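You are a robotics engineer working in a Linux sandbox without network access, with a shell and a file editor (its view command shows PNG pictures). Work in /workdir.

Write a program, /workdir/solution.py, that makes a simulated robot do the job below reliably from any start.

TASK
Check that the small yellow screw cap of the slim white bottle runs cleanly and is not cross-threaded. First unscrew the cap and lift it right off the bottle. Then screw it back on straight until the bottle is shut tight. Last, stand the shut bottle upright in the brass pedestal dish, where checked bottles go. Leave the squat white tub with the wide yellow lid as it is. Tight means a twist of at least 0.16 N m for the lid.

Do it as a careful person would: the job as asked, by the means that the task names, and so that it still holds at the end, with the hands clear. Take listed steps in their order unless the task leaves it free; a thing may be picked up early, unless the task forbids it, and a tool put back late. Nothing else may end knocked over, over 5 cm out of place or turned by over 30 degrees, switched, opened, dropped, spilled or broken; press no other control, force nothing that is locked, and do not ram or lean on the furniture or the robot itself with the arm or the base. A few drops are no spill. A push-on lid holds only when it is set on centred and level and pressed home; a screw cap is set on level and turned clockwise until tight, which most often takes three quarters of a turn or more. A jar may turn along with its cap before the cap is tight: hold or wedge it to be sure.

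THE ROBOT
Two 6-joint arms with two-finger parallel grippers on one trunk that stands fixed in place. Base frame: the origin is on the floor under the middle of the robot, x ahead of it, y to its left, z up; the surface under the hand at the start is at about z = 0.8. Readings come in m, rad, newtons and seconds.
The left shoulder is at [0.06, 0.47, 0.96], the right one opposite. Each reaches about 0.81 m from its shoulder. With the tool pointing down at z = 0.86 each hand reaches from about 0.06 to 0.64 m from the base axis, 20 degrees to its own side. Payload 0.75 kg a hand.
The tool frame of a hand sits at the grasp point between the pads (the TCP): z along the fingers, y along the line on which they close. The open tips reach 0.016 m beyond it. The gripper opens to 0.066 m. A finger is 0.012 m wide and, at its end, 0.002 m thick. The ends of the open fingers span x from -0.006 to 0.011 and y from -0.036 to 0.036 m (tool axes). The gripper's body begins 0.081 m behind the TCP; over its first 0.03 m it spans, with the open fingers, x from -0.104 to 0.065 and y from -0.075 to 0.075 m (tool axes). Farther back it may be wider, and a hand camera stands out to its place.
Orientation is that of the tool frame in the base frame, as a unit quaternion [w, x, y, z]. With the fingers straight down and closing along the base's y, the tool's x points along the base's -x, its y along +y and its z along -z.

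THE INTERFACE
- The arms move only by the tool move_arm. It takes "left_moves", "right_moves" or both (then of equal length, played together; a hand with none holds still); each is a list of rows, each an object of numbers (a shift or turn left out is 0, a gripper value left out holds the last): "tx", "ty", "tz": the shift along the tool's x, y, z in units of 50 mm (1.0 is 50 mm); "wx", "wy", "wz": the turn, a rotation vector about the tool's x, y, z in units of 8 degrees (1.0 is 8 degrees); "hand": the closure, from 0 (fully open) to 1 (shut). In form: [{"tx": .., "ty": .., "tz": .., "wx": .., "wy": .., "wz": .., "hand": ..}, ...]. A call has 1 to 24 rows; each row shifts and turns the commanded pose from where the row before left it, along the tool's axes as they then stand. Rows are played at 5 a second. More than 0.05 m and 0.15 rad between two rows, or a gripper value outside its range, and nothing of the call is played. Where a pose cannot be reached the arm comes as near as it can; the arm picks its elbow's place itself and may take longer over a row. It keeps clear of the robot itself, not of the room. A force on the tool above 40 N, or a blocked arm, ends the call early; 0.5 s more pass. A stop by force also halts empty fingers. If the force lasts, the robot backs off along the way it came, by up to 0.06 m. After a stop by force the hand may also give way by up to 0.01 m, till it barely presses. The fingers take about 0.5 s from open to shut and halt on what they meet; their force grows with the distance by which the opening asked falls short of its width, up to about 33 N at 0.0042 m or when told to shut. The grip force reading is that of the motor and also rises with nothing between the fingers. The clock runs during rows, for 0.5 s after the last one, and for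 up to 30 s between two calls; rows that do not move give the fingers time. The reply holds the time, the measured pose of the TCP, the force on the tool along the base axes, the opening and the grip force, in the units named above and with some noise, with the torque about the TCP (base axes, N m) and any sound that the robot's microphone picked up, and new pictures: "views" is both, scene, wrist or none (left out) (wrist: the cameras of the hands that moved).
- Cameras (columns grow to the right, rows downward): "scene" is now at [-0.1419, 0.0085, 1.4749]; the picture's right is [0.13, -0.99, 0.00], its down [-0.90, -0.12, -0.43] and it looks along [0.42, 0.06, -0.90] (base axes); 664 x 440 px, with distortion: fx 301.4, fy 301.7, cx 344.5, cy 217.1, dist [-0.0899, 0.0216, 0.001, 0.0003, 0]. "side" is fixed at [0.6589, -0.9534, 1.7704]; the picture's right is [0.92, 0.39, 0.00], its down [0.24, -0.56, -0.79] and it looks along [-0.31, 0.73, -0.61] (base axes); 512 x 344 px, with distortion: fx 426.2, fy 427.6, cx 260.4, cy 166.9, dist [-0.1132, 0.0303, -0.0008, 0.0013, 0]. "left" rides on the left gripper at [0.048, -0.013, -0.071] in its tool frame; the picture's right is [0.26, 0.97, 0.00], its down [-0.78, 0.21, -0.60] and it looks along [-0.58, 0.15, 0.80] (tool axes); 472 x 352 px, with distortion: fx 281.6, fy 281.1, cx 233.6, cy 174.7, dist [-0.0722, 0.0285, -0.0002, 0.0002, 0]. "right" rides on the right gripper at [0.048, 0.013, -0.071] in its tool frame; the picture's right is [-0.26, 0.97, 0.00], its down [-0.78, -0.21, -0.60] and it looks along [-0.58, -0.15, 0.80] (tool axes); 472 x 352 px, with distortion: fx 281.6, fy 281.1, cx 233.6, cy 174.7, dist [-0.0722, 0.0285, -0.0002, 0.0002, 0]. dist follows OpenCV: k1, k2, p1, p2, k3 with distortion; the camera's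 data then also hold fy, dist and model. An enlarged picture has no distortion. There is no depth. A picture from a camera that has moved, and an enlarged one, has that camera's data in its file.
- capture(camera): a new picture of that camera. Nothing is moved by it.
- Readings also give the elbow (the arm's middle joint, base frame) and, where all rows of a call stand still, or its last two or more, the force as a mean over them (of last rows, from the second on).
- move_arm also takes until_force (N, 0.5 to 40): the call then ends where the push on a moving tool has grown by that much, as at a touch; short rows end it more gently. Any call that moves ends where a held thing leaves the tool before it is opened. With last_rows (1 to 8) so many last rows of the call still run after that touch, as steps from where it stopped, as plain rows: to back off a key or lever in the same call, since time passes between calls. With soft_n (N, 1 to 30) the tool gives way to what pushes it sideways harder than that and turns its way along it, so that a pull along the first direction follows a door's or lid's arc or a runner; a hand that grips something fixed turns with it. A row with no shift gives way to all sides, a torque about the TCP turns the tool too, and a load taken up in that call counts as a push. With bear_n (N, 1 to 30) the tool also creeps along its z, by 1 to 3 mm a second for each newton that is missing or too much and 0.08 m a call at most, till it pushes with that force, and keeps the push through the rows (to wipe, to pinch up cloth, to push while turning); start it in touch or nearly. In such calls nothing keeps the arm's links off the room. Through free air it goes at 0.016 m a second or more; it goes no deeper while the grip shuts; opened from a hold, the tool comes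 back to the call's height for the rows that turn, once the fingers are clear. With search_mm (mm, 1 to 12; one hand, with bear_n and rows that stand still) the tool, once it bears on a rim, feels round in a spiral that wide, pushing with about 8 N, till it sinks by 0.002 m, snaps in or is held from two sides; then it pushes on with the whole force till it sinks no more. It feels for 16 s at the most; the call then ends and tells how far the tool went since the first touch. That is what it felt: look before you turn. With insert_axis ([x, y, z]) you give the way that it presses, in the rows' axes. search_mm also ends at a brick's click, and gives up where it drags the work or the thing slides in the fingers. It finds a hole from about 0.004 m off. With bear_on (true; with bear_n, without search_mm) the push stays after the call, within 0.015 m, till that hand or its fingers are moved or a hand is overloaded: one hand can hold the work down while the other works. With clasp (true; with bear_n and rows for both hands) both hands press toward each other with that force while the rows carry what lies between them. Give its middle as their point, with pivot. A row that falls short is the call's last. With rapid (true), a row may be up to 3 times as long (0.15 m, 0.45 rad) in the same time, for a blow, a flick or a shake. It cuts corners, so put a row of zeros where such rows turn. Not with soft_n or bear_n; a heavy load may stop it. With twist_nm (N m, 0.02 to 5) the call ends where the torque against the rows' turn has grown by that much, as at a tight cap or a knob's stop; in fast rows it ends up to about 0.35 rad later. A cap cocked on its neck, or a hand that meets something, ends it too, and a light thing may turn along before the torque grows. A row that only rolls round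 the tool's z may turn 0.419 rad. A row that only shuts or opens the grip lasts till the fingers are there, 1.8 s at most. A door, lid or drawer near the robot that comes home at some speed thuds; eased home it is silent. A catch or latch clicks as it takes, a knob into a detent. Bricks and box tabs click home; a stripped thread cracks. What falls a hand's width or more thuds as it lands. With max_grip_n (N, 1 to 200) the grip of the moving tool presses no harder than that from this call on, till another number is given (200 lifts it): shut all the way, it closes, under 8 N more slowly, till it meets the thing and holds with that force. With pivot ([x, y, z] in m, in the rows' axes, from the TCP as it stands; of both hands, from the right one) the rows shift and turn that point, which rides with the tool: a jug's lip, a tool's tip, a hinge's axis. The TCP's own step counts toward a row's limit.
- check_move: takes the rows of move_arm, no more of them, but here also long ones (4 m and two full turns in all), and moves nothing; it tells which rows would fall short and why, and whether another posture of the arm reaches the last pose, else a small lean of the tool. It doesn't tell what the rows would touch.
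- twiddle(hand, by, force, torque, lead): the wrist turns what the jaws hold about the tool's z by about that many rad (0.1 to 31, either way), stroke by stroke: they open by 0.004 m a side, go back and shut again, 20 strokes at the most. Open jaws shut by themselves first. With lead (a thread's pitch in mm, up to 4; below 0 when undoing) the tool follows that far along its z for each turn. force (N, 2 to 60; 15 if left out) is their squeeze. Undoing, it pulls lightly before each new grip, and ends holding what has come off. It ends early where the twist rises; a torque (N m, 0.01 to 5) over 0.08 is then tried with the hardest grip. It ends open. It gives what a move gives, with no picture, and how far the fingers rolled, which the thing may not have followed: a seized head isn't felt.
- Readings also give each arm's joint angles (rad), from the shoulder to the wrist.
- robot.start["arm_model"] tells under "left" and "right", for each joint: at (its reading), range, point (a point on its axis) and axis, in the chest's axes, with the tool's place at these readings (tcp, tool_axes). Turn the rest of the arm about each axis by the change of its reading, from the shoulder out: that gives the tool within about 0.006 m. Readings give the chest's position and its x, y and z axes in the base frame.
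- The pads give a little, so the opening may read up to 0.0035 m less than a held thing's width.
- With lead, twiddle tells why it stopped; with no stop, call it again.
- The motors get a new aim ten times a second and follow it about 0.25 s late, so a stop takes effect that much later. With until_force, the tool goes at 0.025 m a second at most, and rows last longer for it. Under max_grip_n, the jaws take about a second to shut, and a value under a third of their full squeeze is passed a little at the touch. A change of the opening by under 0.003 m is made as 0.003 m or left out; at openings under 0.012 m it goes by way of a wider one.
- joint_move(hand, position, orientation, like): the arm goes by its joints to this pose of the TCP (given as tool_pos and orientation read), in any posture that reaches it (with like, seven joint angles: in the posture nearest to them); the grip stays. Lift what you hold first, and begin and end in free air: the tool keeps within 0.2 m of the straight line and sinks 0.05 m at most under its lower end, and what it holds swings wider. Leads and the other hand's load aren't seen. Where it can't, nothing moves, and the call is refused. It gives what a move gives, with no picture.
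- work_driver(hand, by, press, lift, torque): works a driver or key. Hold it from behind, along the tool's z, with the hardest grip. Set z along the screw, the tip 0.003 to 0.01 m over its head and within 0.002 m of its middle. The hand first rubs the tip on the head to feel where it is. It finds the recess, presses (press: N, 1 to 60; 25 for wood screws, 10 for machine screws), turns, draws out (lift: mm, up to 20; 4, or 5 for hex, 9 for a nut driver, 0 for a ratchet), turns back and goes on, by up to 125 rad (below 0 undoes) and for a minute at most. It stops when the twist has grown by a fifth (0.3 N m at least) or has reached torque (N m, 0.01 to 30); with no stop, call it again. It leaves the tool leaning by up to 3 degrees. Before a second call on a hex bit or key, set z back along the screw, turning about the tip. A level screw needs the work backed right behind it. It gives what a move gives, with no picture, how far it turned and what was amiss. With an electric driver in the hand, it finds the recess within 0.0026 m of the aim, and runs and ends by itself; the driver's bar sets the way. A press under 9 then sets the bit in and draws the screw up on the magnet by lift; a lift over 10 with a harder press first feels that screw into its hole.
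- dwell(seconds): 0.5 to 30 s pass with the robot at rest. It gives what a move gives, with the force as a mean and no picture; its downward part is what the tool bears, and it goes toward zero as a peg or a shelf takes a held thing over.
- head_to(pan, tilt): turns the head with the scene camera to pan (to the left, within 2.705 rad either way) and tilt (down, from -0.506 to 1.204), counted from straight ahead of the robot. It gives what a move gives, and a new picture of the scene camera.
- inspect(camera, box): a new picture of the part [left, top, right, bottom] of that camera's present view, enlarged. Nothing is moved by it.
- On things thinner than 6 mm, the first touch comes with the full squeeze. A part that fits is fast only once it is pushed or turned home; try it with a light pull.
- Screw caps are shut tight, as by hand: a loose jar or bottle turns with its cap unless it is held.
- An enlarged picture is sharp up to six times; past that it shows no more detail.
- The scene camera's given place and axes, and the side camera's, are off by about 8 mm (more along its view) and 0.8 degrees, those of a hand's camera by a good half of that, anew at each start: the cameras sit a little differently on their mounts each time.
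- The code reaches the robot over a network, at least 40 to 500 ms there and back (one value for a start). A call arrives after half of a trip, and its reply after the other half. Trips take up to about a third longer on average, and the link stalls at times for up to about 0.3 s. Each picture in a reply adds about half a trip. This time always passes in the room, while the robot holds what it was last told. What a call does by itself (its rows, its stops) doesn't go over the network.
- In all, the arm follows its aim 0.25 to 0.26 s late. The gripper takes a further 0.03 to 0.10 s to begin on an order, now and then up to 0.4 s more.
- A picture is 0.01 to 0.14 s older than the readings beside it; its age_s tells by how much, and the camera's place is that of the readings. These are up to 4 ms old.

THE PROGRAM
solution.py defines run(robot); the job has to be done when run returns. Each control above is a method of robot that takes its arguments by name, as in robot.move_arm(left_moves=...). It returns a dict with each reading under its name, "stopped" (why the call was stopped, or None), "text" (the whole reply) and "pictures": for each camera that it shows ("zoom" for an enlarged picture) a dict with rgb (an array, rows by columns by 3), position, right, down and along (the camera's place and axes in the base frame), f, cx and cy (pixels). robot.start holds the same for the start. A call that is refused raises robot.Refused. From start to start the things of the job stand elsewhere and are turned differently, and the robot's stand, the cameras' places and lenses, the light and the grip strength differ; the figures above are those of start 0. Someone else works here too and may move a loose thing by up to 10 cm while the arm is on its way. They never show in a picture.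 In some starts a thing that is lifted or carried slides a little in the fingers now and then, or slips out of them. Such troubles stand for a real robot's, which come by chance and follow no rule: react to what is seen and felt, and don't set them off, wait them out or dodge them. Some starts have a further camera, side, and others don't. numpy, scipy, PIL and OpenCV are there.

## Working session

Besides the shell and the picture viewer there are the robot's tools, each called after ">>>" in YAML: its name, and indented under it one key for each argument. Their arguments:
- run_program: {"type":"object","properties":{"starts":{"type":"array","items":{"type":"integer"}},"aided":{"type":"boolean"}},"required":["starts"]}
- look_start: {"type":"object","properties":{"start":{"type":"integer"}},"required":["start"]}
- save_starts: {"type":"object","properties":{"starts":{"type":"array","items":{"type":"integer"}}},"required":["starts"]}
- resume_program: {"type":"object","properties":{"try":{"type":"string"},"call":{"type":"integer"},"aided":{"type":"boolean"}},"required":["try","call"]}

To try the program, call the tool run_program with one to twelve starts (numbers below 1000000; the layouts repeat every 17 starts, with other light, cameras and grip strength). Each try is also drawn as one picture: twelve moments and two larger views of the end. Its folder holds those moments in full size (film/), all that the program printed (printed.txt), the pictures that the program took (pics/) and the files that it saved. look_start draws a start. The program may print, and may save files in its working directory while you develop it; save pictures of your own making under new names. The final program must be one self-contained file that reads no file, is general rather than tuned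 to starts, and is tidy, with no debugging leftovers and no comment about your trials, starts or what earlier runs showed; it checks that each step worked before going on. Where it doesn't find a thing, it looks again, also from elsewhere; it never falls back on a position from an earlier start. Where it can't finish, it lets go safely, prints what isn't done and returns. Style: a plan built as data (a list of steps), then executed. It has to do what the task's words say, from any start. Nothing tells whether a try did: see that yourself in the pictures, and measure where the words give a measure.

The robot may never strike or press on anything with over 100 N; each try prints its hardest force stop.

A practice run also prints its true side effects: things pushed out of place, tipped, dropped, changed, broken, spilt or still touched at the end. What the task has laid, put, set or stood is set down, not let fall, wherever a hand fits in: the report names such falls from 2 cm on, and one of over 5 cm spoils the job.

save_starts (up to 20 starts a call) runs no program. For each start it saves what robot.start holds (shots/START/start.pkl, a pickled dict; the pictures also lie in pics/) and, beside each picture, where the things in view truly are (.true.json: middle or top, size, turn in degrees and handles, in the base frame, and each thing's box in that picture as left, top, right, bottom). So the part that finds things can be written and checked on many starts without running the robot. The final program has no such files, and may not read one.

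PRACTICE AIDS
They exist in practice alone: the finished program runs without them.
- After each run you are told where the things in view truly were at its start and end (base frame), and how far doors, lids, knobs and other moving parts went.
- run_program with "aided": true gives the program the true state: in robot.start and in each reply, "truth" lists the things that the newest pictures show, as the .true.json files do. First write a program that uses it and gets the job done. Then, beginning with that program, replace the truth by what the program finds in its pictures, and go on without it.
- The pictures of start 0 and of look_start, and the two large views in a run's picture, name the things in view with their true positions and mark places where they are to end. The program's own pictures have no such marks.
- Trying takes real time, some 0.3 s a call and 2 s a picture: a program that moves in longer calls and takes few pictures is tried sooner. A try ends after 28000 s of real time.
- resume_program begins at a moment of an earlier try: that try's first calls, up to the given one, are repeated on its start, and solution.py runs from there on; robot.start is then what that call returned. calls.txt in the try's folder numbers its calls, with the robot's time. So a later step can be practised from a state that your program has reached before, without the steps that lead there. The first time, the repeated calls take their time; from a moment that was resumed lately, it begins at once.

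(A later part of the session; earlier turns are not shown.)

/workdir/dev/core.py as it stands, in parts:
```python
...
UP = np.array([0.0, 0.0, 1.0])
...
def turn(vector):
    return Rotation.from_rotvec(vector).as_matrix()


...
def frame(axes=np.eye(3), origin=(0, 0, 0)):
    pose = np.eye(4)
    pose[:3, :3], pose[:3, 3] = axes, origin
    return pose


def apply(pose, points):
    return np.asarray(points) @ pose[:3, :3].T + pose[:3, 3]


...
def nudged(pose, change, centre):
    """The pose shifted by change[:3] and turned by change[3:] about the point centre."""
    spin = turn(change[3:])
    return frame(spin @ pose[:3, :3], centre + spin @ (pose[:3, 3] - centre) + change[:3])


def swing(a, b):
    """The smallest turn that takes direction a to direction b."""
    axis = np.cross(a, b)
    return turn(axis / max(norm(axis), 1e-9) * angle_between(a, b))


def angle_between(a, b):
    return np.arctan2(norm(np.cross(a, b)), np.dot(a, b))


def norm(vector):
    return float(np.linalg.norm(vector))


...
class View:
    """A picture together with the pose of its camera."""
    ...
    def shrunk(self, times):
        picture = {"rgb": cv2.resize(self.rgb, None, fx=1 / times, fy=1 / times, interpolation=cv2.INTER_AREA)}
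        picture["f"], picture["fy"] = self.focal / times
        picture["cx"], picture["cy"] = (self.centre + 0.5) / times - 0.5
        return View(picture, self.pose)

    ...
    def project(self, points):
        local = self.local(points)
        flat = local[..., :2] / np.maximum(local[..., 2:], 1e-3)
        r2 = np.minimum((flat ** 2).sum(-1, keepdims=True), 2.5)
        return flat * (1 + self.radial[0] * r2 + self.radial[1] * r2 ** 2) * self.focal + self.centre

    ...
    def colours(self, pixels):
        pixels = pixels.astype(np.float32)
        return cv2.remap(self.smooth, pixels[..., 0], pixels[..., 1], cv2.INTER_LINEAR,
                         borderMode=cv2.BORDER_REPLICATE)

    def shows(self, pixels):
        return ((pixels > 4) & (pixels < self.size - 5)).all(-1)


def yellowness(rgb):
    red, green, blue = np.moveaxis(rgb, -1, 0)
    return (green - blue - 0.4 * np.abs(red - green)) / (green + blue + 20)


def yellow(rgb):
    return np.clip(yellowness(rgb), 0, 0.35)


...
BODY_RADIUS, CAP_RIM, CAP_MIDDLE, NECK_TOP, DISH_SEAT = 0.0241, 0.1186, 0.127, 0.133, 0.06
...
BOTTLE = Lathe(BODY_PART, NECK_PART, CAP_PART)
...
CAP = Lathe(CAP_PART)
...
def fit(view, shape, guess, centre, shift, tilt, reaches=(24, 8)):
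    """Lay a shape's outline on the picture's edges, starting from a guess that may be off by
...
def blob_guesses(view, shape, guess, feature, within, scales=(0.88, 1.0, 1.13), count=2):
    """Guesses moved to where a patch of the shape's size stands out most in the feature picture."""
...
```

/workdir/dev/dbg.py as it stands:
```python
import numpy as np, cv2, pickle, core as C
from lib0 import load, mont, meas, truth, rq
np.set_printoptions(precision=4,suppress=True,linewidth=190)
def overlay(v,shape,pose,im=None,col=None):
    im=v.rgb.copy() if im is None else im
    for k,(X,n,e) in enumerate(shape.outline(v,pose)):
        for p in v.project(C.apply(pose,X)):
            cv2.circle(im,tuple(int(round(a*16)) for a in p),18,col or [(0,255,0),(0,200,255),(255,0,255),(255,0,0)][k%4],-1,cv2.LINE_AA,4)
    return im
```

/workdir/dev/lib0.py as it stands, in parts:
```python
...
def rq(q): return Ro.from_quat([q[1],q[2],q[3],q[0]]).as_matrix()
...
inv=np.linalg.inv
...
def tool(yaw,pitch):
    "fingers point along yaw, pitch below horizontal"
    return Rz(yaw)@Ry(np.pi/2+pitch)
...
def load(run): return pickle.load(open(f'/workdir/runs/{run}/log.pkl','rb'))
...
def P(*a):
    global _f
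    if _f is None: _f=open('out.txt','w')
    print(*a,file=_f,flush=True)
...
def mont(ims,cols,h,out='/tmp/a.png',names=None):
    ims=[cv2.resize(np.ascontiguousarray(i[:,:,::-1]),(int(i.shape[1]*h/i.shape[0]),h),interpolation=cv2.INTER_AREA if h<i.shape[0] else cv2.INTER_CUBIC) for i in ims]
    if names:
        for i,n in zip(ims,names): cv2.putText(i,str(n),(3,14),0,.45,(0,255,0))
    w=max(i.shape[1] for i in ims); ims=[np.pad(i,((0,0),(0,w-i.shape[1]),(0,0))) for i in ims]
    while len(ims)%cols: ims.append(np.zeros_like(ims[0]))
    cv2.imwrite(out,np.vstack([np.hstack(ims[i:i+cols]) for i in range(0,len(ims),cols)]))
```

View /tmp/a.png

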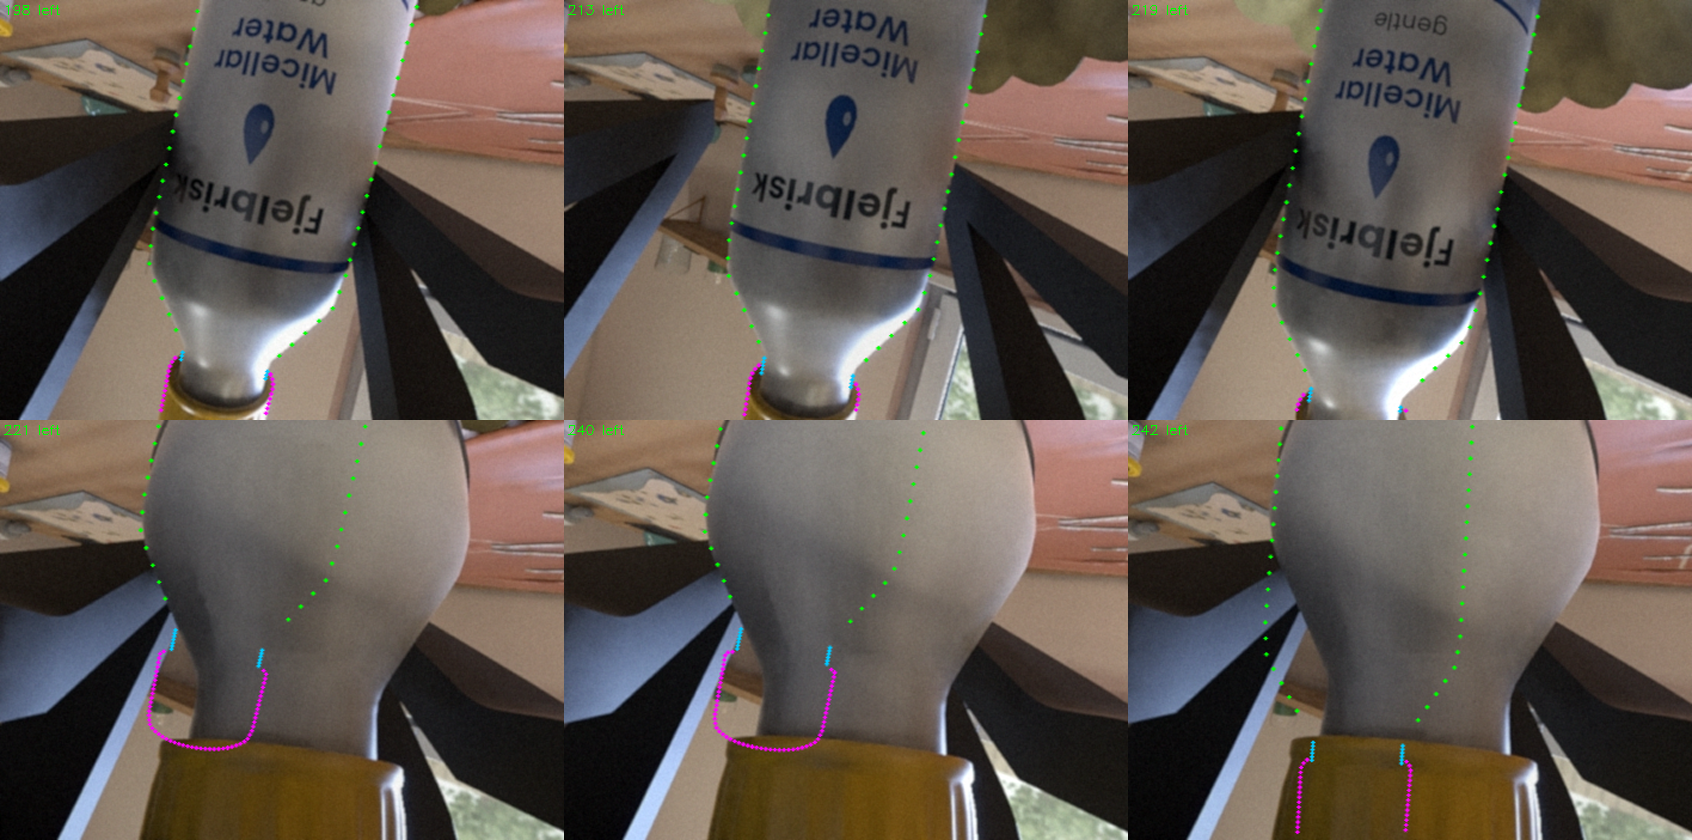

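```bash
cd /workdir/dev; cat devrun.py | head -90; sed -n 1,182p p1_geom.py | grep -n "^def \|^[A-Z_, ]* =" | cut -c1-160; cat p4_plan.py; nproc
```

```text
"""dev only: runs core with tracing"""
import core as C, numpy as np, functools, traceback
from spy import *
import replay
def mm(v): return np.round(np.array(v)*1e3,1)
def deg(v): return np.round(np.degrees(v),1)
def install(S):
    def wrap(owner,name,after=None,before=None):
        f=getattr(owner,name)
        @functools.wraps(f)
        def g(*a,**k):
            if before: before(*a,**k)
            r=f(*a,**k)
            if after: after(r,*a,**k)
            return r
        setattr(owner,name,g); return g
    def afit(r,view,shape,guess,*a,**k):
        nm=[n for n in dir(C) if getattr(C,n) is shape]
        S.log[-1].setdefault('fits',[]).append((nm and nm[0],view.pose.copy(),guess,r[0],r[1]))
        if nm: P('      fit',len(S.log),S.log[-1]['kw'].get('camera'),nm[0],'d',mm(C.apply(r[0],shape.middle)-C.apply(guess,shape.middle)),'at',mm(r[0][:3,3]),'tilt',deg(r[0][:2,2]),np.round(r[1],2))
    def tru():
        b,c,d=(S.T.get(k) for k in('bottle','lid','dish'))
        if not(b and c and d): return ''
        ax=np.array(c['centre'])-b['centre']; ax/=C.norm(ax)
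        return 'true foot-seat %s tilt %s dish %s'%(mm(np.array(b['centre'])-.0665*ax-d['centre']-[0,0,.022]),b['tilt'],mm(d['centre']))
    wrap(C,'fit',afit)
    wrap(C,'find_mount',lambda r,v,w:P('  mount',None if r is None else mm((r-v.pose)[:3,3])))
    wrap(C,'cheapest',lambda r,*a,**k:P('  place',r))
    wrap(C,'bench_front',lambda r,*a,**k:P('  front',round(r,3)))
    wrap(C.Arm,'reach',lambda r,arm,goal,*a,**k:S.st(arm,'  reach '+str(mm(arm.pose[:3,3]-goal[:3,3]))))
    wrap(C.Arm,'grip',lambda r,arm,w,*a,**k:S.st(arm,'  grip F%.0f'%arm.reading('grasp_force')) if w==0 and not k else None)
    wrap(C.Arm,'plumb',lambda r,arm,*a:P('  plumb',mm(r[:3,3]),'skew',deg(C.turn_of(arm.skew))))
    wrap(C.Arm,'descend',lambda r,arm,g,h:S.st(arm,f'  descend {r} {mm(arm.pose[:3,3]-g[:3,3])}'))
    wrap(C.Arm,'park',lambda r,arm:S.st(arm,'  parked'))
    wrap(C.Head,'spot',lambda r,h,t:P('  spot',t.name,r,h.places.get(t),'offset',mm(h.offset)))
    wrap(C.Job,'grasp',before=lambda j,arm,p:P('GRASP',arm.hand,round(np.degrees(p.pitch)),round(np.degrees(p.veer)),p.height))
    wrap(C.Job,'spin',lambda r,j,*a,**k:S.st(j.capper,'    spin'))
    wrap(C.Job,'sight_neck',lambda r,j:P('  neck',mm(j.on_neck[:3,3])))
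    wrap(C.Job,'sight_bottle',lambda r,j:P('  held',r,'w%.0f'%(j.holder.width*1e3),mm(j.held[:3,3]-j.sag*C.UP),'tilt',deg(j.held[:2,2]),'grip at',mm(-C.apply(np.linalg.inv(j.in_hand),[0,0,0])[2]),tru()))
    wrap(C.Job,'sight_dish',lambda r,j:P('  foot-seat',mm(j.held[:3,3]-j.sag*C.UP-j.seat),tru()))
    def step(s):
        def act(j): P('STEP',len(S.log),s.name,'t%.0f'%S.last['time']); s.action(j)
        return s._replace(action=act)
    C.PLAN[:]=[step(s) for s in C.PLAN]
    return tru
def run(robot,prefix=None,exp=None):
    S=Spy(robot,prefix,exp is not None); tru=install(S)
    C.print=lambda *a:(P('PRINT',*a),print(*[x[:110] for x in a]))
    jobs=[]; init=C.Job.__init__
    def ini(j,r): jobs.append(j); init(j,r)
    C.Job.__init__=ini
    try:
        try: C.run(S)
        except Takeover:
            for l,aim in replay.aims(S.log): pass
            for h in aim: jobs[0].arms[h].aim=aim[h]
            exp(jobs[0],S)
        P('END',tru())
    except Exception: P(traceback.format_exc()); raise
    finally: S.save()
14:HANDS = ("left", "right")
15:UP = np.array([0.0, 0.0, 1.0])
16:LEVEL = np.array([1.0, 1.0, 0.0])
17:BENCH = 0.8
18:OPEN = 0.066
19:DOWN = np.pi / 2
32:def turn(vector):
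36:def turn_of(matrix):
40:def about_y(angle):
45:def about_z(angle):
50:def frame(axes=np.eye(3), origin=(0, 0, 0)):
56:def apply(pose, points):
60:def shifted(pose, shift):
64:def nudged(pose, change, centre):
70:def swing(a, b):
76:def angle_between(a, b):
80:def norm(vector):
84:def heading(yaw):
88:def pointing(yaw, pitch):
93:def foot_of(pose, height):
98:def lying(axis, height, point):
104:def miss(pose, goal):
111:UPPER_ARM, UPPER_BEND, FOREARM, HAND_LENGTH = 0.3059, 0.1974, 0.3, 0.1997
112:WRIST_RANGE = np.array([3.05, 2.19, 3.05])
113:MIRROR = {"left": -1, "right": 1}
116:def shoulder(hand):
120:def bearing(hand, place):
124:def wrist_of(hand, pose):
129:def links(hand, q):
140:def solve(hand, pose, like=np.zeros(6)):
156:def stance(hand, foot, back, height, pitch, veer, skew=np.eye(3)):
170:def astride(hand, thing, back, height, pitch):
176:def arc(hand, start, goal, share):


# ---------------------------------------------------------------- choosing hands and places

CAP_GRIP, CAP_LOOK = 0.134, 0.215
CRUISE = BENCH + 0.115
BASE_FRONT, BASE_TOP = 0.175, 0.83
MOVING_COST = 2.0
BODY_WIDTH, CAP_WIDTH = 0.0465, 0.027
Grip = namedtuple("Grip", "pitch veer height width cost")
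HOLD_GRIPS = [Grip(np.radians(7), np.radians(veer), 0.074, BODY_WIDTH, abs(veer) / 120)
              for veer in (0, 30, -30, 42, -42, 54, -54, 66, -66, 78, -78)]
CARRY_GRIPS = [Grip(np.radians(pitch), np.radians(veer), height, width, cost + abs(veer) / 80)
               for pitch in (30, 45, 60) for veer in (0, 40, -40)
               for height, width, cost in ((0.064, BODY_WIDTH, 0), (0.129, CAP_WIDTH, 1.5))]
RIGHTING_GRIPS = [Grip(np.radians(pitch), np.radians(veer), height, BODY_WIDTH, abs(pitch - 30) / 40 + abs(veer) / 80)
                  for pitch, height in ((7, 0.074), (20, 0.064), (35, 0.064)) for veer in (0, 40, -40)]
RIGHTING_STOPS = (0.075, 0.075, 0.05, 0.006)
HAND_BALLS = np.array([(x, side * y, z, radius) for side in (1, -1) for x, y, z, radius in (
    (0.004, 0.035, 0.005, 0.012), (0, 0.045, -0.03, 0.019), (0, 0.052, -0.065, 0.025), (0, 0.05, -0.097, 0.028),
    (0.042, 0.008, -0.088, 0.026), (-0.075, 0, -0.115, 0.038), (0, 0, -0.15, 0.04), (0, 0, -0.2, 0.045))])


def approach(grip):
    """The stops on the way to a grip from the side, each as (back, height, pitch, veer)."""
    pitch, veer, height = grip[:3]
    return [(0.14 * np.cos(pitch), 0.17, np.radians(62), veer),
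            (0.01 + 0.07 * np.cos(pitch), max(height, 0.085 + 0.03 * np.sin(pitch)), pitch, veer),
            (0.045, height, pitch, veer), (0.003, height, pitch, veer)]


def delivery(grip, foot):
    """The stops of lifting or lowering the bottle and of drawing back from it."""
    pitch, veer, height = grip[:3]
    return [(0, height + CRUISE - foot[2], pitch, veer), (0, height, pitch, veer),
            (0.045 * np.cos(pitch), height + 0.045 * np.sin(pitch), pitch, veer)]


def squeeze(room, least, ample):
    """A cost that is nothing with ample room, 2 at the least room, and endless below that."""
    return np.inf if room < least else 2 * max((ample - room) / (ample - least), 0) ** 2


def cramp(hand, poses, obstacles):
    """The cost of how near these tool poses come to the ends of the arm's reach, the robot's base and the obstacles."""
    spans = [norm(wrist_of(hand, pose)) for pose in poses]
    ahead = min(wrist_of(hand, pose) @ heading(bearing(hand, poses[-1][:3, 3])) for pose in poses)
    cost = squeeze(-max(spans), -0.588, -0.555) + squeeze(min(spans), 0.14, 0.22) + squeeze(ahead, 0.06, 0.12)
    balls = np.concatenate([apply(pose, HAND_BALLS[:, :3]) for pose in poses])
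    gaps = [(np.hypot(*(balls - place)[:, :2].T) - thing.radius, balls[:, 2] - BENCH - thing.height)
            for thing, place in obstacles.items()] + [(balls[:, 0] - BASE_FRONT, balls[:, 2] - BASE_TOP)]
    for gap in np.maximum(gaps, 0):
        cost += squeeze((np.hypot(*gap) - np.tile(HAND_BALLS[:, 3], len(poses))).min(), 0.004, 0.03)
    return cost


def awkwardness(hand, foot, stops, obstacles):
    """The cost of stops about an upright thing: their cramp, and a straight wrist close to it, which steers badly."""
    poses = [stance(hand, foot, *stop) for stop in stops]
    cost = cramp(hand, poses, obstacles)
    if cost < np.inf:
        joints = [solve(hand, pose) for pose, stop in zip(poses, stops) if stop[2] == stops[-1][2]]
        bends = np.array([q[4] * np.exp(1j * q[3]) for q in joints])
        cost += 1.2 * max(1 - np.abs(np.linspace(bends, np.roll(bends, 1), 9)).min() / 0.15, 0)
    return cost


def best_roles(foot, obstacles, shunned):
    """(cost, holding hand, its grip, cap hand) for working the cap where the bottle stands."""
    above = {hand: awkwardness(hand, foot, [(0, CAP_LOOK, DOWN, 0)], {}) for hand in HANDS}
    return min((above[capper] if above[capper] == np.inf else above[capper] + grip.cost + shunned[holder, grip]
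                + awkwardness(holder, foot, approach(grip), obstacles), holder, grip, capper)
               for holder, capper in (HANDS, HANDS[::-1]) for grip in HOLD_GRIPS)


def pick_costs(foot, obstacles, shunned):
    """For each hand and grip, the cost of picking the bottle up where it stands."""
    return {(hand, grip): grip.cost + shunned[hand, grip]
            + awkwardness(hand, foot, approach(grip) + delivery(grip, foot), obstacles)
            for hand in HANDS for grip in CARRY_GRIPS}


def best_carrier(picks, target, obstacles):
    """(cost, hand, grip) for taking the bottle to target, given the costs of picking it up."""
    return min((cost if cost == np.inf else cost + awkwardness(hand, target, delivery(grip, target), obstacles),
                hand, grip) for (hand, grip), cost in picks.items())


def righting_costs(bottle, obstacles, shunned):
    """For each hand and grip, the cost of picking the bottle up where it lies."""
    costs = {}
    for hand in HANDS:
        for grip in RIGHTING_GRIPS:
            poses = [astride(hand, bottle, back, grip.height, grip.pitch) for back in RIGHTING_STOPS]
            wrists = np.array([solve(hand, pose)[3:] for pose in poses])
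            costs[hand, grip] = (grip.cost + shunned[hand, grip] + cramp(hand, poses, obstacles)
                                 + squeeze((WRIST_RANGE - np.abs(wrists)).min(), 0.05, 0.3))
    return costs


def free_places(start, obstacles, front):
    """(cost, place) for the free places on the bench, the best first: near start and well clear of the obstacles.

    Only the strip between the bench's front edge and the things themselves is taken to be free.
    """
    depth = max(np.median([place[0] for place in (start, *obstacles.values())]) + 0.01, front + 0.1)
    places = [np.array([x, y, BENCH]) for x in np.arange(front + 0.055, depth, 0.02) for y in np.arange(-0.4, 0.41, 0.02)]
    costs = [2 * norm((place - start)[:2]) + sum(squeeze(norm((place - other)[:2]) - thing.radius, 0.05, 0.09)
                                                 for thing, other in obstacles.items()) for place in places]
    return [(costs[k], places[k]) for k in np.argsort(costs) if costs[k] < np.inf]


def cheapest(options, *extras, limit=np.inf):
    """The place of least cost below limit among sorted (cost, place) options, with extra costs added; or None."""
    best = None
    for cost, place in options:
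        for extra in extras:
            cost += extra(place) if cost < limit else 0
        if cost < limit:
            best, limit = place, cost
    return best
2
```

```bash
cd /workdir/dev; cat > inhand0.py <<'E'
from dbg import *
import glob,os,sys
cases=[]
for d in sorted(sum([glob.glob(f'/workdir/runs/{p}_*') for p in sys.argv[1:]],[])):
    if not os.path.exists(d+'/log.pkl'): continue
    log=pickle.load(open(d+'/log.pkl','rb')); base={}
    for i,l in enumerate(log):
        r=l['last']
        for h in C.HANDS:
            if r[h+'_gripper_width']>.055 and l['call']!='inspect' and h in base and np.linalg.norm(np.array(r[h+'_tool_pos'])-l['T']['bottle']['centre'])>.03: base.pop(h)
        h=l['kw'].get('camera')
        if l['call']!='inspect' or h not in C.HANDS or not l.get('fits') or l['fits'][0][0]!='BOTTLE': continue
        if not l['r'].get('truth') or 'bottle' not in l['T'] or 'lid' not in l['T']: continue
        w=r[h+'_gripper_width']; tcp=np.array(r[h+'_tool_pos']); c=np.array(l['T']['bottle']['centre'])
        if C.norm(c-tcp)>.09: continue
        if not (r[h+'_grasp_force']>20 and w>.012 or (h in base and w>.06)): continue
        nm,vp,guess,res,sh=l['fits'][0]
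        ax=np.array(l['T']['lid']['centre'])-c; ax/=C.norm(ax)
        if abs(C.angle_between(ax,C.UP)-np.radians(l['T']['bottle']['tilt']))>.06: ax=C.UP
        th=(tcp-c)@ax+.0665
        if h not in base: base[h]=(C.apply(np.linalg.inv(res),tcp)[2]-th)
        cases.append(dict(run=d.split('/')[-1],n=i+1,hand=h,w=w,pic=l['r']['pictures']['zoom'],vp=vp,guess=guess,tcp=tcp,R=rq(r[h+'_orientation']) ,height=th+base[h],ax=ax,old=[(f[3],f[4]) for f in l['fits']]))
pickle.dump(cases,open('/tmp/inhand.pkl','wb')); print(len(cases), sum(c['w']<.04 for c in cases), sum(c['w']>.06 for c in cases))
E
grep -n "def rq" -A3 lib0.py; ls /workdir/runs | cut -c1-3 | uniq -c | tail -14 | tr '\n' ' '; time python3 inhand0.py 018 019 020 021 022 023 027 029
```

```text
7:def rq(q): return Ro.from_quat([q[1],q[2],q[3],q[0]]).as_matrix()
8-def qr(R):
9-    q=Ro.from_matrix(R).as_quat(); return [float(q[3]),float(q[0]),float(q[1]),float(q[2])]
10-def Rz(a): c,s=np.cos(a),np.sin(a); return np.array([[c,-s,0],[s,c,0],[0,0,1]])
      1 016       4 017      12 018       1 019       1 020       1 021      12 022       1 023       6 024       1 025       6 026      10 027       1 028      10 029 516 40 67
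real	0m3.197s
user	0m1.464s
sys	0m1.771s
```

```bash
cd /workdir/dev; cat > inhand1.py <<'E'
from dbg import *
import sys,time
from multiprocessing import Pool
cases=pickle.load(open('/tmp/inhand.pkl','rb'))
def stray(view,pose):
    px=view.project(C.apply(pose,C.CAP.middle+0.8*(C.CAP.points-C.CAP.middle)))
    rgb=view.colours(px[None])[0]
    y=C.yellowness(rgb)>np.where(rgb[...,1]>245,.1,.19)
    s=view.shows(px)
    return np.mean(s&~y),np.mean(s&y)
def work(k):
    c=cases[k]; v=C.View(c['pic'],c['vp']); out=[]
    # the prior: the first guess, moved to the true height
    g=c['guess']; h=C.apply(np.linalg.inv(g),c['tcp'])[2]
    g=g@C.frame(origin=(h-c['height'])*C.UP)
    for s in (0.024,0.012,0,-0.012,-0.024,-0.036):
        p,sh=C.fit(v,C.BOTTLE,g@C.frame(origin=s*C.UP),c['tcp'],0.005,0.07,(48,12))
        out.append((s,C.apply(np.linalg.inv(p),c['tcp'])[2]-c['height'],sh,*stray(v,p),p))
    return out
if __name__=='__main__':
    cv2.setNumThreads(1)
    t=time.time()
    with Pool(2) as P: res=P.map(work,range(len(cases)))
    print(time.time()-t); pickle.dump(res,open('/tmp/inhand_res.pkl','wb'))
E
OMP_NUM_THREADS=1 OPENBLAS_NUM_THREADS=1 python3 inhand1.py
```

```text
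50.98369574546814
```

```bash
cd /workdir/dev; cat > inhand2.py <<'E'
from dbg import *
cases=pickle.load(open('/tmp/inhand.pkl','rb')); res=pickle.load(open('/tmp/inhand_res.pkl','rb'))
def ev(w,ks,ky,kp,show=False):
    bad=[0,0,0]; rej=[0,0,0]; n=0
    for c,r in zip(cases,res):
        if c['w']<.04: continue
        n+=1
        for j,first in enumerate((2,1,0)):
            t=r[first:first+4]
            m=[sh@w-ks*st+ky*ye-kp*.012*i for i,(s,e,sh,st,ye,p) in enumerate(t)]
            b=t[int(np.argmax(m))]
            if b[2][0]<.45: rej[j]+=1
            if abs(b[1])>.007 or b[2][0]<.45:
                bad[j]+=abs(b[1])>.007 and b[2][0]>=.45
                if show and j==0: print(c['run'],c['n'],'w%.0f'%(c['w']*1e3),' | '.join('%.0f %s s%.2f y%.2f'%(e*1e3,np.round(sh,2),st,ye) for s,e,sh,st,ye,p in t[:3]))
    print(w,ks,ky,kp,n,'bad',bad,'rej',rej)
for ks,ky,kp in((0,0,4),(.3,0,4),(.6,0,4),(.3,.3,4),(.6,0,2),(1,0,2),(1,0,4)): ev(np.array([.7,.05,.25]),ks,ky,kp)
ev(np.array([.7,.05,.25]),.6,0,4,True)
E
python3 inhand2.py
```

```text
[0.7  0.05 0.25] 0 0 4 476 bad [np.int64(12), np.int64(19), np.int64(56)] rej [0, 0, 0]
[0.7  0.05 0.25] 0.3 0 4 476 bad [np.int64(12), np.int64(29), np.int64(74)] rej [0, 0, 0]
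[0.7  0.05 0.25] 0.6 0 4 476 bad [np.int64(7), np.int64(53), np.int64(115)] rej [0, 0, 0]
[0.7  0.05 0.25] 0.3 0.3 4 476 bad [np.int64(11), np.int64(24), np.int64(65)] rej [0, 0, 0]
[0.7  0.05 0.25] 0.6 0 2 476 bad [np.int64(8), np.int64(37), np.int64(67)] rej [0, 0, 0]
[0.7  0.05 0.25] 1 0 2 476 bad [np.int64(8), np.int64(93), np.int64(147)] rej [0, 0, 1]
[0.7  0.05 0.25] 1 0 4 476 bad [np.int64(7), np.int64(108), np.int64(197)] rej [0, 0, 2]
018_start5 279 w66 -0 [0.72 0.   0.  ] s0.00 y0.00 | 8 [0.81 0.29 0.  ] s0.00 y0.00 | 18 [0.67 0.21 0.29] s0.40 y0.00
027_start14 259 w46 8 [0.81 0.67 0.97] s0.50 y0.31 | 8 [0.81 0.67 0.97] s0.50 y0.31 | 25 [0.78 0.37 0.6 ] s1.00 y0.00
027_start14 263 w46 7 [0.9  0.58 1.  ] s0.50 y0.31 | 7 [0.88 0.67 1.  ] s0.50 y0.31 | 24 [0.82 0.18 0.59] s1.00 y0.00
027_start14 267 w46 7 [0.85 0.67 1.  ] s0.50 y0.31 | 7 [0.81 0.58 0.97] s0.50 y0.31 | 24 [0.81 0.53 0.58] s1.00 y0.00
029_start31 236 w47 7 [0.89 0.58 0.81] s0.46 y0.20 | 7 [0.89 0.58 0.85] s0.46 y0.20 | 21 [0.71 0.23 0.38] s1.00 y0.00
029_start31 262 w47 8 [0.88 0.58 0.78] s0.53 y0.21 | 8 [0.88 0.58 0.78] s0.53 y0.21 | 23 [0.7  0.29 0.6 ] s1.00 y0.00
029_start31 265 w46 7 [0.9  0.58 0.69] s0.54 y0.21 | 7 [0.93 0.67 0.73] s0.54 y0.20 | 23 [0.8  0.08 0.6 ] s1.00 y0.00
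[0.7  0.05 0.25] 0.6 0 4 476 bad [np.int64(7), np.int64(53), np.int64(115)] rej [0, 0, 0]
```

```bash
cd /workdir/dev; cat >> inhand2.py <<'E'
print()
ev(np.array([.7,.05,.25]),0,0,4,True)
E
python3 inhand2.py | tail -13 | cut -c1-200
```

```text
018_start5 279 w66 -0 [0.72 0.   0.  ] s0.00 y0.00 | 8 [0.81 0.29 0.  ] s0.00 y0.00 | 18 [0.67 0.21 0.29] s0.40 y0.00
027_start14 259 w46 8 [0.81 0.67 0.97] s0.50 y0.31 | 8 [0.81 0.67 0.97] s0.50 y0.31 | 25 [0.78 0.37 0.6 ] s1.00 y0.00
027_start14 263 w46 7 [0.9  0.58 1.  ] s0.50 y0.31 | 7 [0.88 0.67 1.  ] s0.50 y0.31 | 24 [0.82 0.18 0.59] s1.00 y0.00
027_start14 267 w46 7 [0.85 0.67 1.  ] s0.50 y0.31 | 7 [0.81 0.58 0.97] s0.50 y0.31 | 24 [0.81 0.53 0.58] s1.00 y0.00
027_start14 286 w66 -5 [0.68 0.25 0.5 ] s0.18 y0.30 | 8 [0.92 0.58 0.84] s0.59 y0.32 | 16 [0.81 0.   0.55] s0.76 y0.24
027_start14 293 w46 1 [0.72 0.08 0.86] s0.29 y0.36 | 8 [0.89 0.58 0.87] s0.56 y0.24 | 24 [0.77 0.3  0.66] s1.00 y0.00
027_start14 296 w46 -1 [0.66 0.25 0.76] s0.24 y0.29 | 8 [0.85 0.5  0.94] s0.56 y0.24 | 24 [0.74 0.14 0.63] s1.00 y0.00
029_start31 227 w47 1 [0.69 0.25 0.69] s0.22 y0.14 | 7 [0.87 0.67 0.76] s0.50 y0.17 | 23 [0.75 0.24 0.62] s1.00 y0.00
029_start31 236 w47 7 [0.89 0.58 0.81] s0.46 y0.20 | 7 [0.89 0.58 0.85] s0.46 y0.20 | 21 [0.71 0.23 0.38] s1.00 y0.00
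029_start31 255 w66 -2 [0.69 0.17 0.56] s0.22 y0.22 | 7 [0.91 0.5  0.61] s0.57 y0.19 | 25 [0.69 0.22 0.64] s1.00 y0.00
029_start31 262 w47 8 [0.88 0.58 0.78] s0.53 y0.21 | 8 [0.88 0.58 0.78] s0.53 y0.21 | 23 [0.7  0.29 0.6 ] s1.00 y0.00
029_start31 265 w46 7 [0.9  0.58 0.69] s0.54 y0.21 | 7 [0.93 0.67 0.73] s0.54 y0.20 | 23 [0.8  0.08 0.6 ] s1.00 y0.00
[0.7  0.05 0.25] 0 0 4 476 bad [np.int64(12), np.int64(19), np.int64(56)] rej [0, 0, 0]
```

```bash
cd /workdir/dev; cat > inhand3.py <<'E'
from dbg import *
from inhand1 import stray
cases=pickle.load(open('/tmp/inhand.pkl','rb'))
for c in cases:
    if c['run']=='029_start33' and c['n'] in(172,177,182,187) or c['w']<.04 and c['run'][:3] in('027','029') and c['n']%2:
        v=C.View(c['pic'],c['vp'])
        print(c['run'],c['n'],'w%.0f h%.0f'%(c['w']*1e3,c['height']*1e3),' | '.join('%.0f %s s%.2f y%.2f'%((C.apply(np.linalg.inv(p),c['tcp'])[2])*1e3,np.round(sh,2),*stray(v,p)) for p,sh in c['old']))
E
python3 inhand3.py | cut -c1-200
```

```text
027_start37 183 w26 h147 68 [0.31 0.43 0.38] s1.00 y0.00 | 85 [0.32 0.52 0.28] s1.00 y0.00 | 94 [0.24 0.68 0.33] s1.00 y0.00 | 110 [0.38 0.53 0.25] s1.00 y0.00
027_start37 191 w26 h146 71 [0.41 0.48 0.4 ] s0.94 y0.00 | 81 [0.45 0.53 0.3 ] s1.00 y0.00 | 95 [0.19 0.67 0.18] s1.00 y0.00 | 115 [0.37 0.5  0.33] s1.00 y0.00
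027_start37 201 w26 h147 64 [0.29 0.01 0.57] s0.62 y0.00 | 80 [0.3  0.53 0.06] s1.00 y0.00 | 93 [0.36 0.71 0.35] s1.00 y0.00 | 103 [0.32 1.   0.33] s1.00 y0.00
027_start37 221 w26 h145 69 [0.3  0.36 0.15] s0.84 y0.00 | 84 [0.37 0.51 0.05] s1.00 y0.00 | 89 [0.34 0.8  0.11] s1.00 y0.00 | 100 [0.35 0.75 0.16] s1.00 y0.00
027_start37 225 w26 h145 66 [0.33 0.02 0.45] s0.90 y0.00 | 82 [0.3  0.51 0.1 ] s1.00 y0.00 | 91 [0.39 0.5  0.25] s1.00 y0.00 | 110 [0.22 0.5  0.33] s1.00 y0.00
027_start37 235 w26 h145 69 [0.22 0.34 0.34] s1.00 y0.00 | 84 [0.49 0.58 0.11] s1.00 y0.00 | 94 [0.39 0.83 0.32] s1.00 y0.00 | 118 [0.24 0.75 0.37] s1.00 y0.00
027_start37 267 w26 h139 88 [0.27 0.67 0.37] s1.00 y0.00 | 106 [0.19 0.5  0.34] s1.00 y0.00 | 108 [0.31 0.44 0.23] s1.00 y0.00 | 126 [0.32 0.35 0.44] s0.81 y0.19
027_start37 289 w26 h139 84 [0.28 0.75 0.1 ] s1.00 y0.00 | 99 [0.28 0.92 0.18] s1.00 y0.00 | 114 [0.18 0.92 0.47] s1.00 y0.00 | 117 [0.2  0.58 0.38] s1.00 y0.00
027_start37 293 w26 h139 88 [0.21 0.5  0.21] s1.00 y0.00 | 101 [0.3  0.55 0.27] s1.00 y0.00 | 108 [0.33 0.52 0.32] s1.00 y0.00 | 125 [0.34 0.61 0.31] s0.77 y0.23
027_start40 165 w26 h129 129 [0.97 0.   0.94] s0.36 y0.64 | 129 [0.93 0.   0.94] s0.36 y0.64 | 147 [0.49 0.   0.36] s0.18 y0.82 | 151 [0.3  0.   0.25] s0.41 y0.59
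027_start40 169 w26 h129 129 [0.9  0.   0.96] s0.11 y0.89 | 129 [0.9  0.   0.96] s0.11 y0.89 | 146 [0.6  0.   0.37] s0.18 y0.82 | 156 [0.18 0.   0.24] s0.71 y0.29
027_start40 173 w26 h130 129 [0.89 0.   0.95] s0.13 y0.87 | 129 [0.9  0.   0.95] s0.13 y0.87 | 147 [0.61 0.   0.43] s0.18 y0.82 | 157 [0.22 0.   0.23] s0.67 y0.33
027_start40 177 w26 h130 129 [0.9  0.   0.95] s0.12 y0.88 | 129 [0.89 0.   0.96] s0.12 y0.88 | 144 [0.31 0.   0.37] s0.19 y0.81 | 157 [0.18 0.   0.27] s0.55 y0.45
029_start20 221 w36 h85 140 [0.03 0.07 0.04] s1.00 y0.00 | 129 [0.11 0.2  0.13] s1.00 y0.00 | 108 [0.28 0.21 0.32] s1.00 y0.00 | 102 [0.4  0.42 0.29] s1.00 y0.00
029_start32 175 w26 h149 131 [0.42 0.5  0.45] s1.00 y0.00 | 114 [0.38 0.42 0.6 ] s1.00 y0.00 | 107 [0.34 0.44 0.55] s1.00 y0.00 | 93 [0.33 0.83 0.2 ] s1.00 y0.00
029_start33 172 w47 h63 66 [0.73 0.25 0.74] s0.49 y0.43 | 76 [0.71 0.63 0.39] s0.79 y0.21 | 86 [0.68 0.28 0.52] s1.00 y0.00 | 92 [0.68 0.07 0.3 ] s1.00 y0.00
029_start33 177 w47 h63 66 [0.61 0.42 0.68] s0.48 y0.46 | 84 [0.76 0.16 0.63] s1.00 y0.00 | 87 [0.74 0.33 0.54] s1.00 y0.00 | 96 [0.82 0.44 0.2 ] s1.00 y0.00
029_start33 182 w47 h63 84 [0.71 0.17 0.61] s1.00 y0.00 | 92 [0.73 0.55 0.35] s1.00 y0.00 | 120 [0.4  0.25 0.37] s1.00 y0.00 | 120 [0.41 0.33 0.4 ] s1.00 y0.00
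029_start33 187 w47 h64 83 [0.78 0.13 0.66] s1.00 y0.00 | 88 [0.75 0.38 0.54] s1.00 y0.00 | 99 [0.66 0.23 0.2 ] s1.00 y0.00 | 120 [0.36 0.33 0.41] s1.00 y0.00
```

```bash
cd /workdir/dev; cat > inhand4.py <<'E'
from dbg import *
from inhand1 import stray
from core import *
import time
cases=pickle.load(open('/tmp/inhand.pkl','rb'))
def wide(view,tool):
    gs=[]
    up0=swing(UP,np.array([0,0,1.]))
    for depth in (-0.045,-0.025,0):
        cap=apply(tool,(-0.02,0,depth))
        for g in blob_guesses(view,CAP,frame(origin=cap-CAP_MIDDLE*UP),yellow(view.smooth),0.06,count=1):
            for t in (0,.25,-.25,.5,-.5):
                gs.append(nudged(g,np.append(np.zeros(3),t*tool[:3,1]),apply(g,CAP.middle)))
    out=[]
    for g in gs:
        p,sh=fit(view,BOTTLE,g,apply(g,CAP.middle),0.005,0.1,(48,12))
        out.append((sh@(.7,.05,.25)-(stray(view,p)[0]>.8),p,sh))
    return max(out,key=lambda o:o[0])
ims=[];names=[];last=None
for c in cases:
    if c['w']<.04 and (c['run'],c['n']//40)!=last:
        last=c['run'],c['n']//40
        v=C.View(c['pic'],c['vp']); tool=frame(c['R'],c['tcp']); t=time.time()
        m,p,sh=wide(v,tool)
        print(c['run'],c['n'],'w%.0f h%.0f'%(c['w']*1e3,c['height']*1e3),'%.2f'%m,np.round(sh,2),'tcp in bottle',np.round(apply(np.linalg.inv(p),c['tcp'])*1e3),'cap in tool',np.round(apply(np.linalg.inv(tool)@p,CAP.middle)*1e3),'axis err %.1f'%np.degrees(angle_between(p[:3,2],c['ax'])),'tilt %.0f'%np.degrees(angle_between(UP,c['ax'])),'%.1fs'%(time.time()-t))
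        ims.append(overlay(v,BOTTLE,p)); names.append(c['run']+' '+str(c['n']))
mont(ims,5,280,names=names)
E
python3 inhand4.py | cut -c1-200
```

```text
018_start6 181 w26 h128 0.98 [1.   0.92 0.95] tcp in bottle [ -0.   1. 128.] cap in tool [ 0. -0.  1.] axis err 1.7 tilt 1 0.5s
022_start23 165 w26 h130 0.92 [1.   0.   0.88] tcp in bottle [ -2.  -2. 129.] cap in tool [-1. -0.  3.] axis err 1.4 tilt 0 0.6s
027_start37 178 w26 h147 0.44 [0.33 0.17 0.8 ] tcp in bottle [ -1.   3. 148.] cap in tool [13. -1. 17.] axis err 8.7 tilt 3 0.5s
027_start37 201 w26 h147 0.53 [0.56 0.   0.57] tcp in bottle [ -1.   1. 146.] cap in tool [11. -1. 15.] axis err 23.3 tilt 7 0.5s
027_start37 260 w26 h139 0.31 [0.27 0.14 0.47] tcp in bottle [ -9.  19. 139.] cap in tool [-6. -1. 24.] axis err 81.8 tilt 75 0.5s
027_start37 289 w26 h139 0.35 [0.37 0.19 0.34] tcp in bottle [ -0.   4. 134.] cap in tool [ 4. -1.  7.] axis err 75.0 tilt 74 0.5s
027_start40 162 w26 h129 0.89 [0.93 0.   0.94] tcp in bottle [ -1.  -1. 129.] cap in tool [-1. -0.  2.] axis err 1.3 tilt 2 0.6s
029_start20 221 w36 h85 0.47 [0.52 0.58 0.3 ] tcp in bottle [  4. -18.  96.] cap in tool [-10.  14. -32.] axis err 17.7 tilt 25 0.4s
029_start20 240 w36 h85 0.48 [0.41 0.3  0.7 ] tcp in bottle [  3. -19.  84.] cap in tool [-14.  16. -43.] axis err 11.5 tilt 26 0.4s
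029_start32 172 w27 h123 0.98 [1.   1.   0.92] tcp in bottle [ -7.   1. 125.] cap in tool [-5. -0.  5.] axis err 1.0 tilt 1 0.5s
```

View /tmp/a.png

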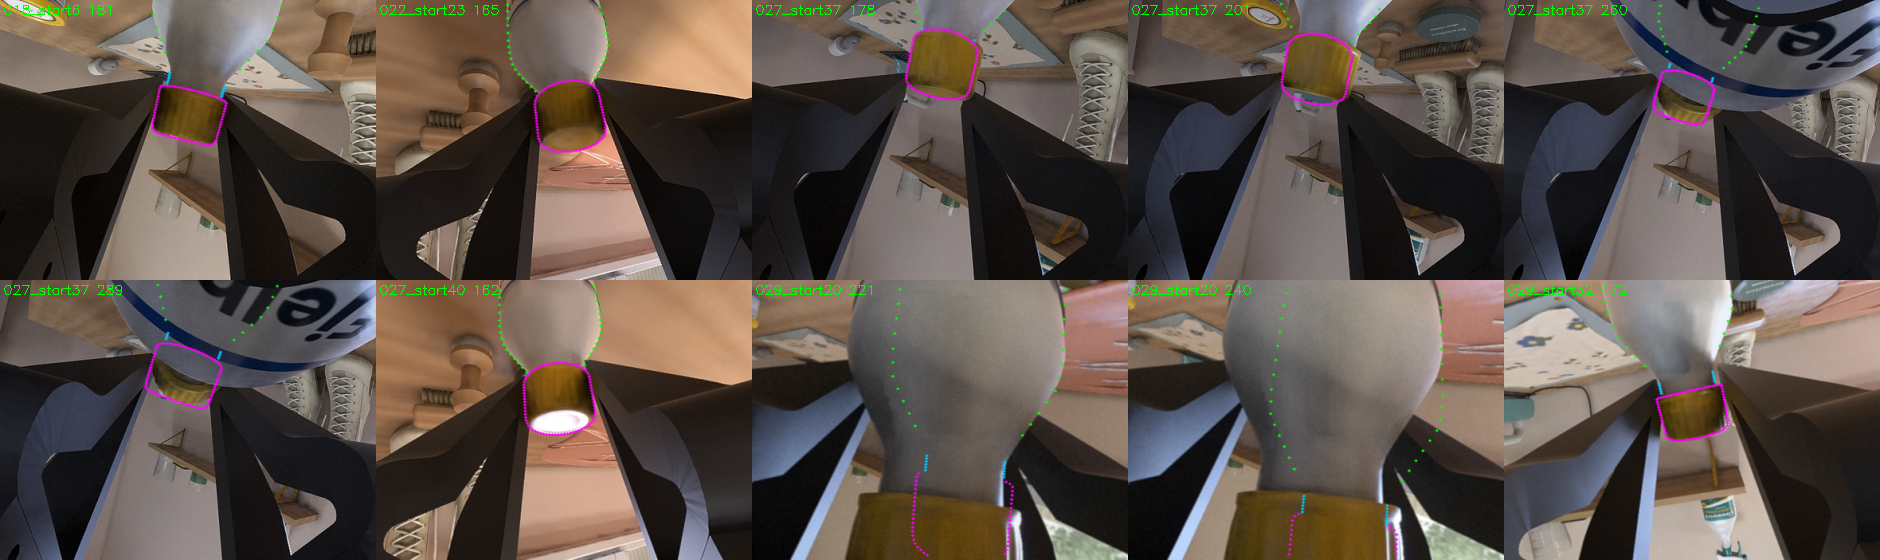

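```bash
cd /workdir/dev; cat > inhand5.py <<'E'
from dbg import *
from inhand1 import stray
from core import *
import time
cases=pickle.load(open('/tmp/inhand.pkl','rb'))
def loose(view,tool):
    small=view.shrunk(8); mask=yellowness(small.smooth)>.19
    def overlap(pose):
        hull=cv2.convexHull(np.clip(small.project(apply(pose,CAP.points[::8])),-999,999).astype(np.int32))
        patch=cv2.fillConvexPoly(np.zeros(mask.shape,np.uint8),hull,1)>0
        return (patch&mask).sum()/((patch|mask).sum()+1)
    caps=[apply(tool,(x,0,z)) for x in np.arange(-.06,.03,.004) for z in np.arange(-.07,.03,.004)]
    gs=[]
    for t in np.arange(-.6,.61,.2):
        ax=turn(t*tool[:3,1])@UP
        gs.append(max((frame(swing(UP,ax),c-CAP_MIDDLE*ax) for c in caps),key=overlap))
    return gs
def wide(view,tool):
    out=[]
    for g in loose(view,tool):
        p,sh=fit(view,BOTTLE,g,apply(g,CAP.middle),0.005,0.1,(48,12))
        out.append((sh@(.7,.05,.25)-(stray(view,p)[0]>.8),p,sh))
    return max(out,key=lambda o:o[0])
ims=[];names=[];last=None
for c in cases:
    if c['w']<.04 and (c['run'],c['n']//40)!=last or (c['run'],c['n']) in(('029_start32',175),('029_start20',242)):
        last=c['run'],c['n']//40
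        v=C.View(c['pic'],c['vp']); tool=frame(c['R'],c['tcp']); t=time.time()
        m,p,sh=wide(v,tool)
        print(c['run'],c['n'],v.size,int(v.focal[0]),'w%.0f h%.0f'%(c['w']*1e3,c['height']*1e3),'%.2f'%m,np.round(sh,2),'cap in tool',np.round(apply(np.linalg.inv(tool)@p,CAP.middle)*1e3),'axis err %.1f'%np.degrees(angle_between(p[:3,2],c['ax'])),'tilt %.0f'%np.degrees(angle_between(UP,c['ax'])),'%.1fs'%(time.time()-t))
        ims.append(overlay(v,BOTTLE,p)); names.append(c['run']+' '+str(c['n']))
mont(ims,6,240,names=names)
E
python3 inhand5.py | cut -c1-200
```

```text
018_start6 181 [472 351] 267 w26 h128 0.97 [1.   0.75 0.95] cap in tool [ 0. -0.  1.] axis err 1.7 tilt 1 0.5s
022_start23 165 [472 351] 267 w26 h130 0.92 [1.   0.   0.86] cap in tool [-1. -0.  3.] axis err 1.4 tilt 0 0.5s
027_start37 178 [472 351] 267 w26 h147 0.43 [0.41 0.   0.57] cap in tool [10. -1. 26.] axis err 20.9 tilt 3 0.5s
027_start37 201 [472 351] 267 w26 h147 0.43 [0.43 0.   0.5 ] cap in tool [ 8. -2. 33.] axis err 38.8 tilt 7 0.5s
027_start37 260 [472 351] 267 w26 h139 0.28 [0.26 0.14 0.38] cap in tool [-15.  -3.  36.] axis err 67.6 tilt 75 0.5s
027_start37 289 [472 351] 267 w26 h139 0.37 [0.34 0.1  0.53] cap in tool [-10.  -1.  30.] axis err 58.2 tilt 74 0.5s
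027_start40 162 [472 351] 267 w26 h129 0.89 [0.93 0.   0.94] cap in tool [-1. -0.  3.] axis err 1.4 tilt 2 0.5s
029_start20 221 [472 351] 267 w36 h85 0.81 [0.78 0.62 0.94] cap in tool [  7.   2. -51.] axis err 2.8 tilt 25 0.4s
029_start20 240 [472 351] 267 w36 h85 0.82 [0.81 0.58 0.88] cap in tool [  8.   2. -51.] axis err 2.1 tilt 26 0.4s
029_start20 242 [472 351] 267 w36 h85 0.87 [0.85 0.77 0.94] cap in tool [  8.   2. -51.] axis err 2.1 tilt 23 0.4s
029_start32 172 [472 351] 267 w27 h123 0.98 [1.   1.   0.94] cap in tool [-5. -0.  5.] axis err 0.9 tilt 1 0.5s
029_start32 175 [472 351] 267 w26 h149 0.55 [0.42 0.5  0.95] cap in tool [15. -0. 18.] axis err 1.3 tilt 2 0.5s
```

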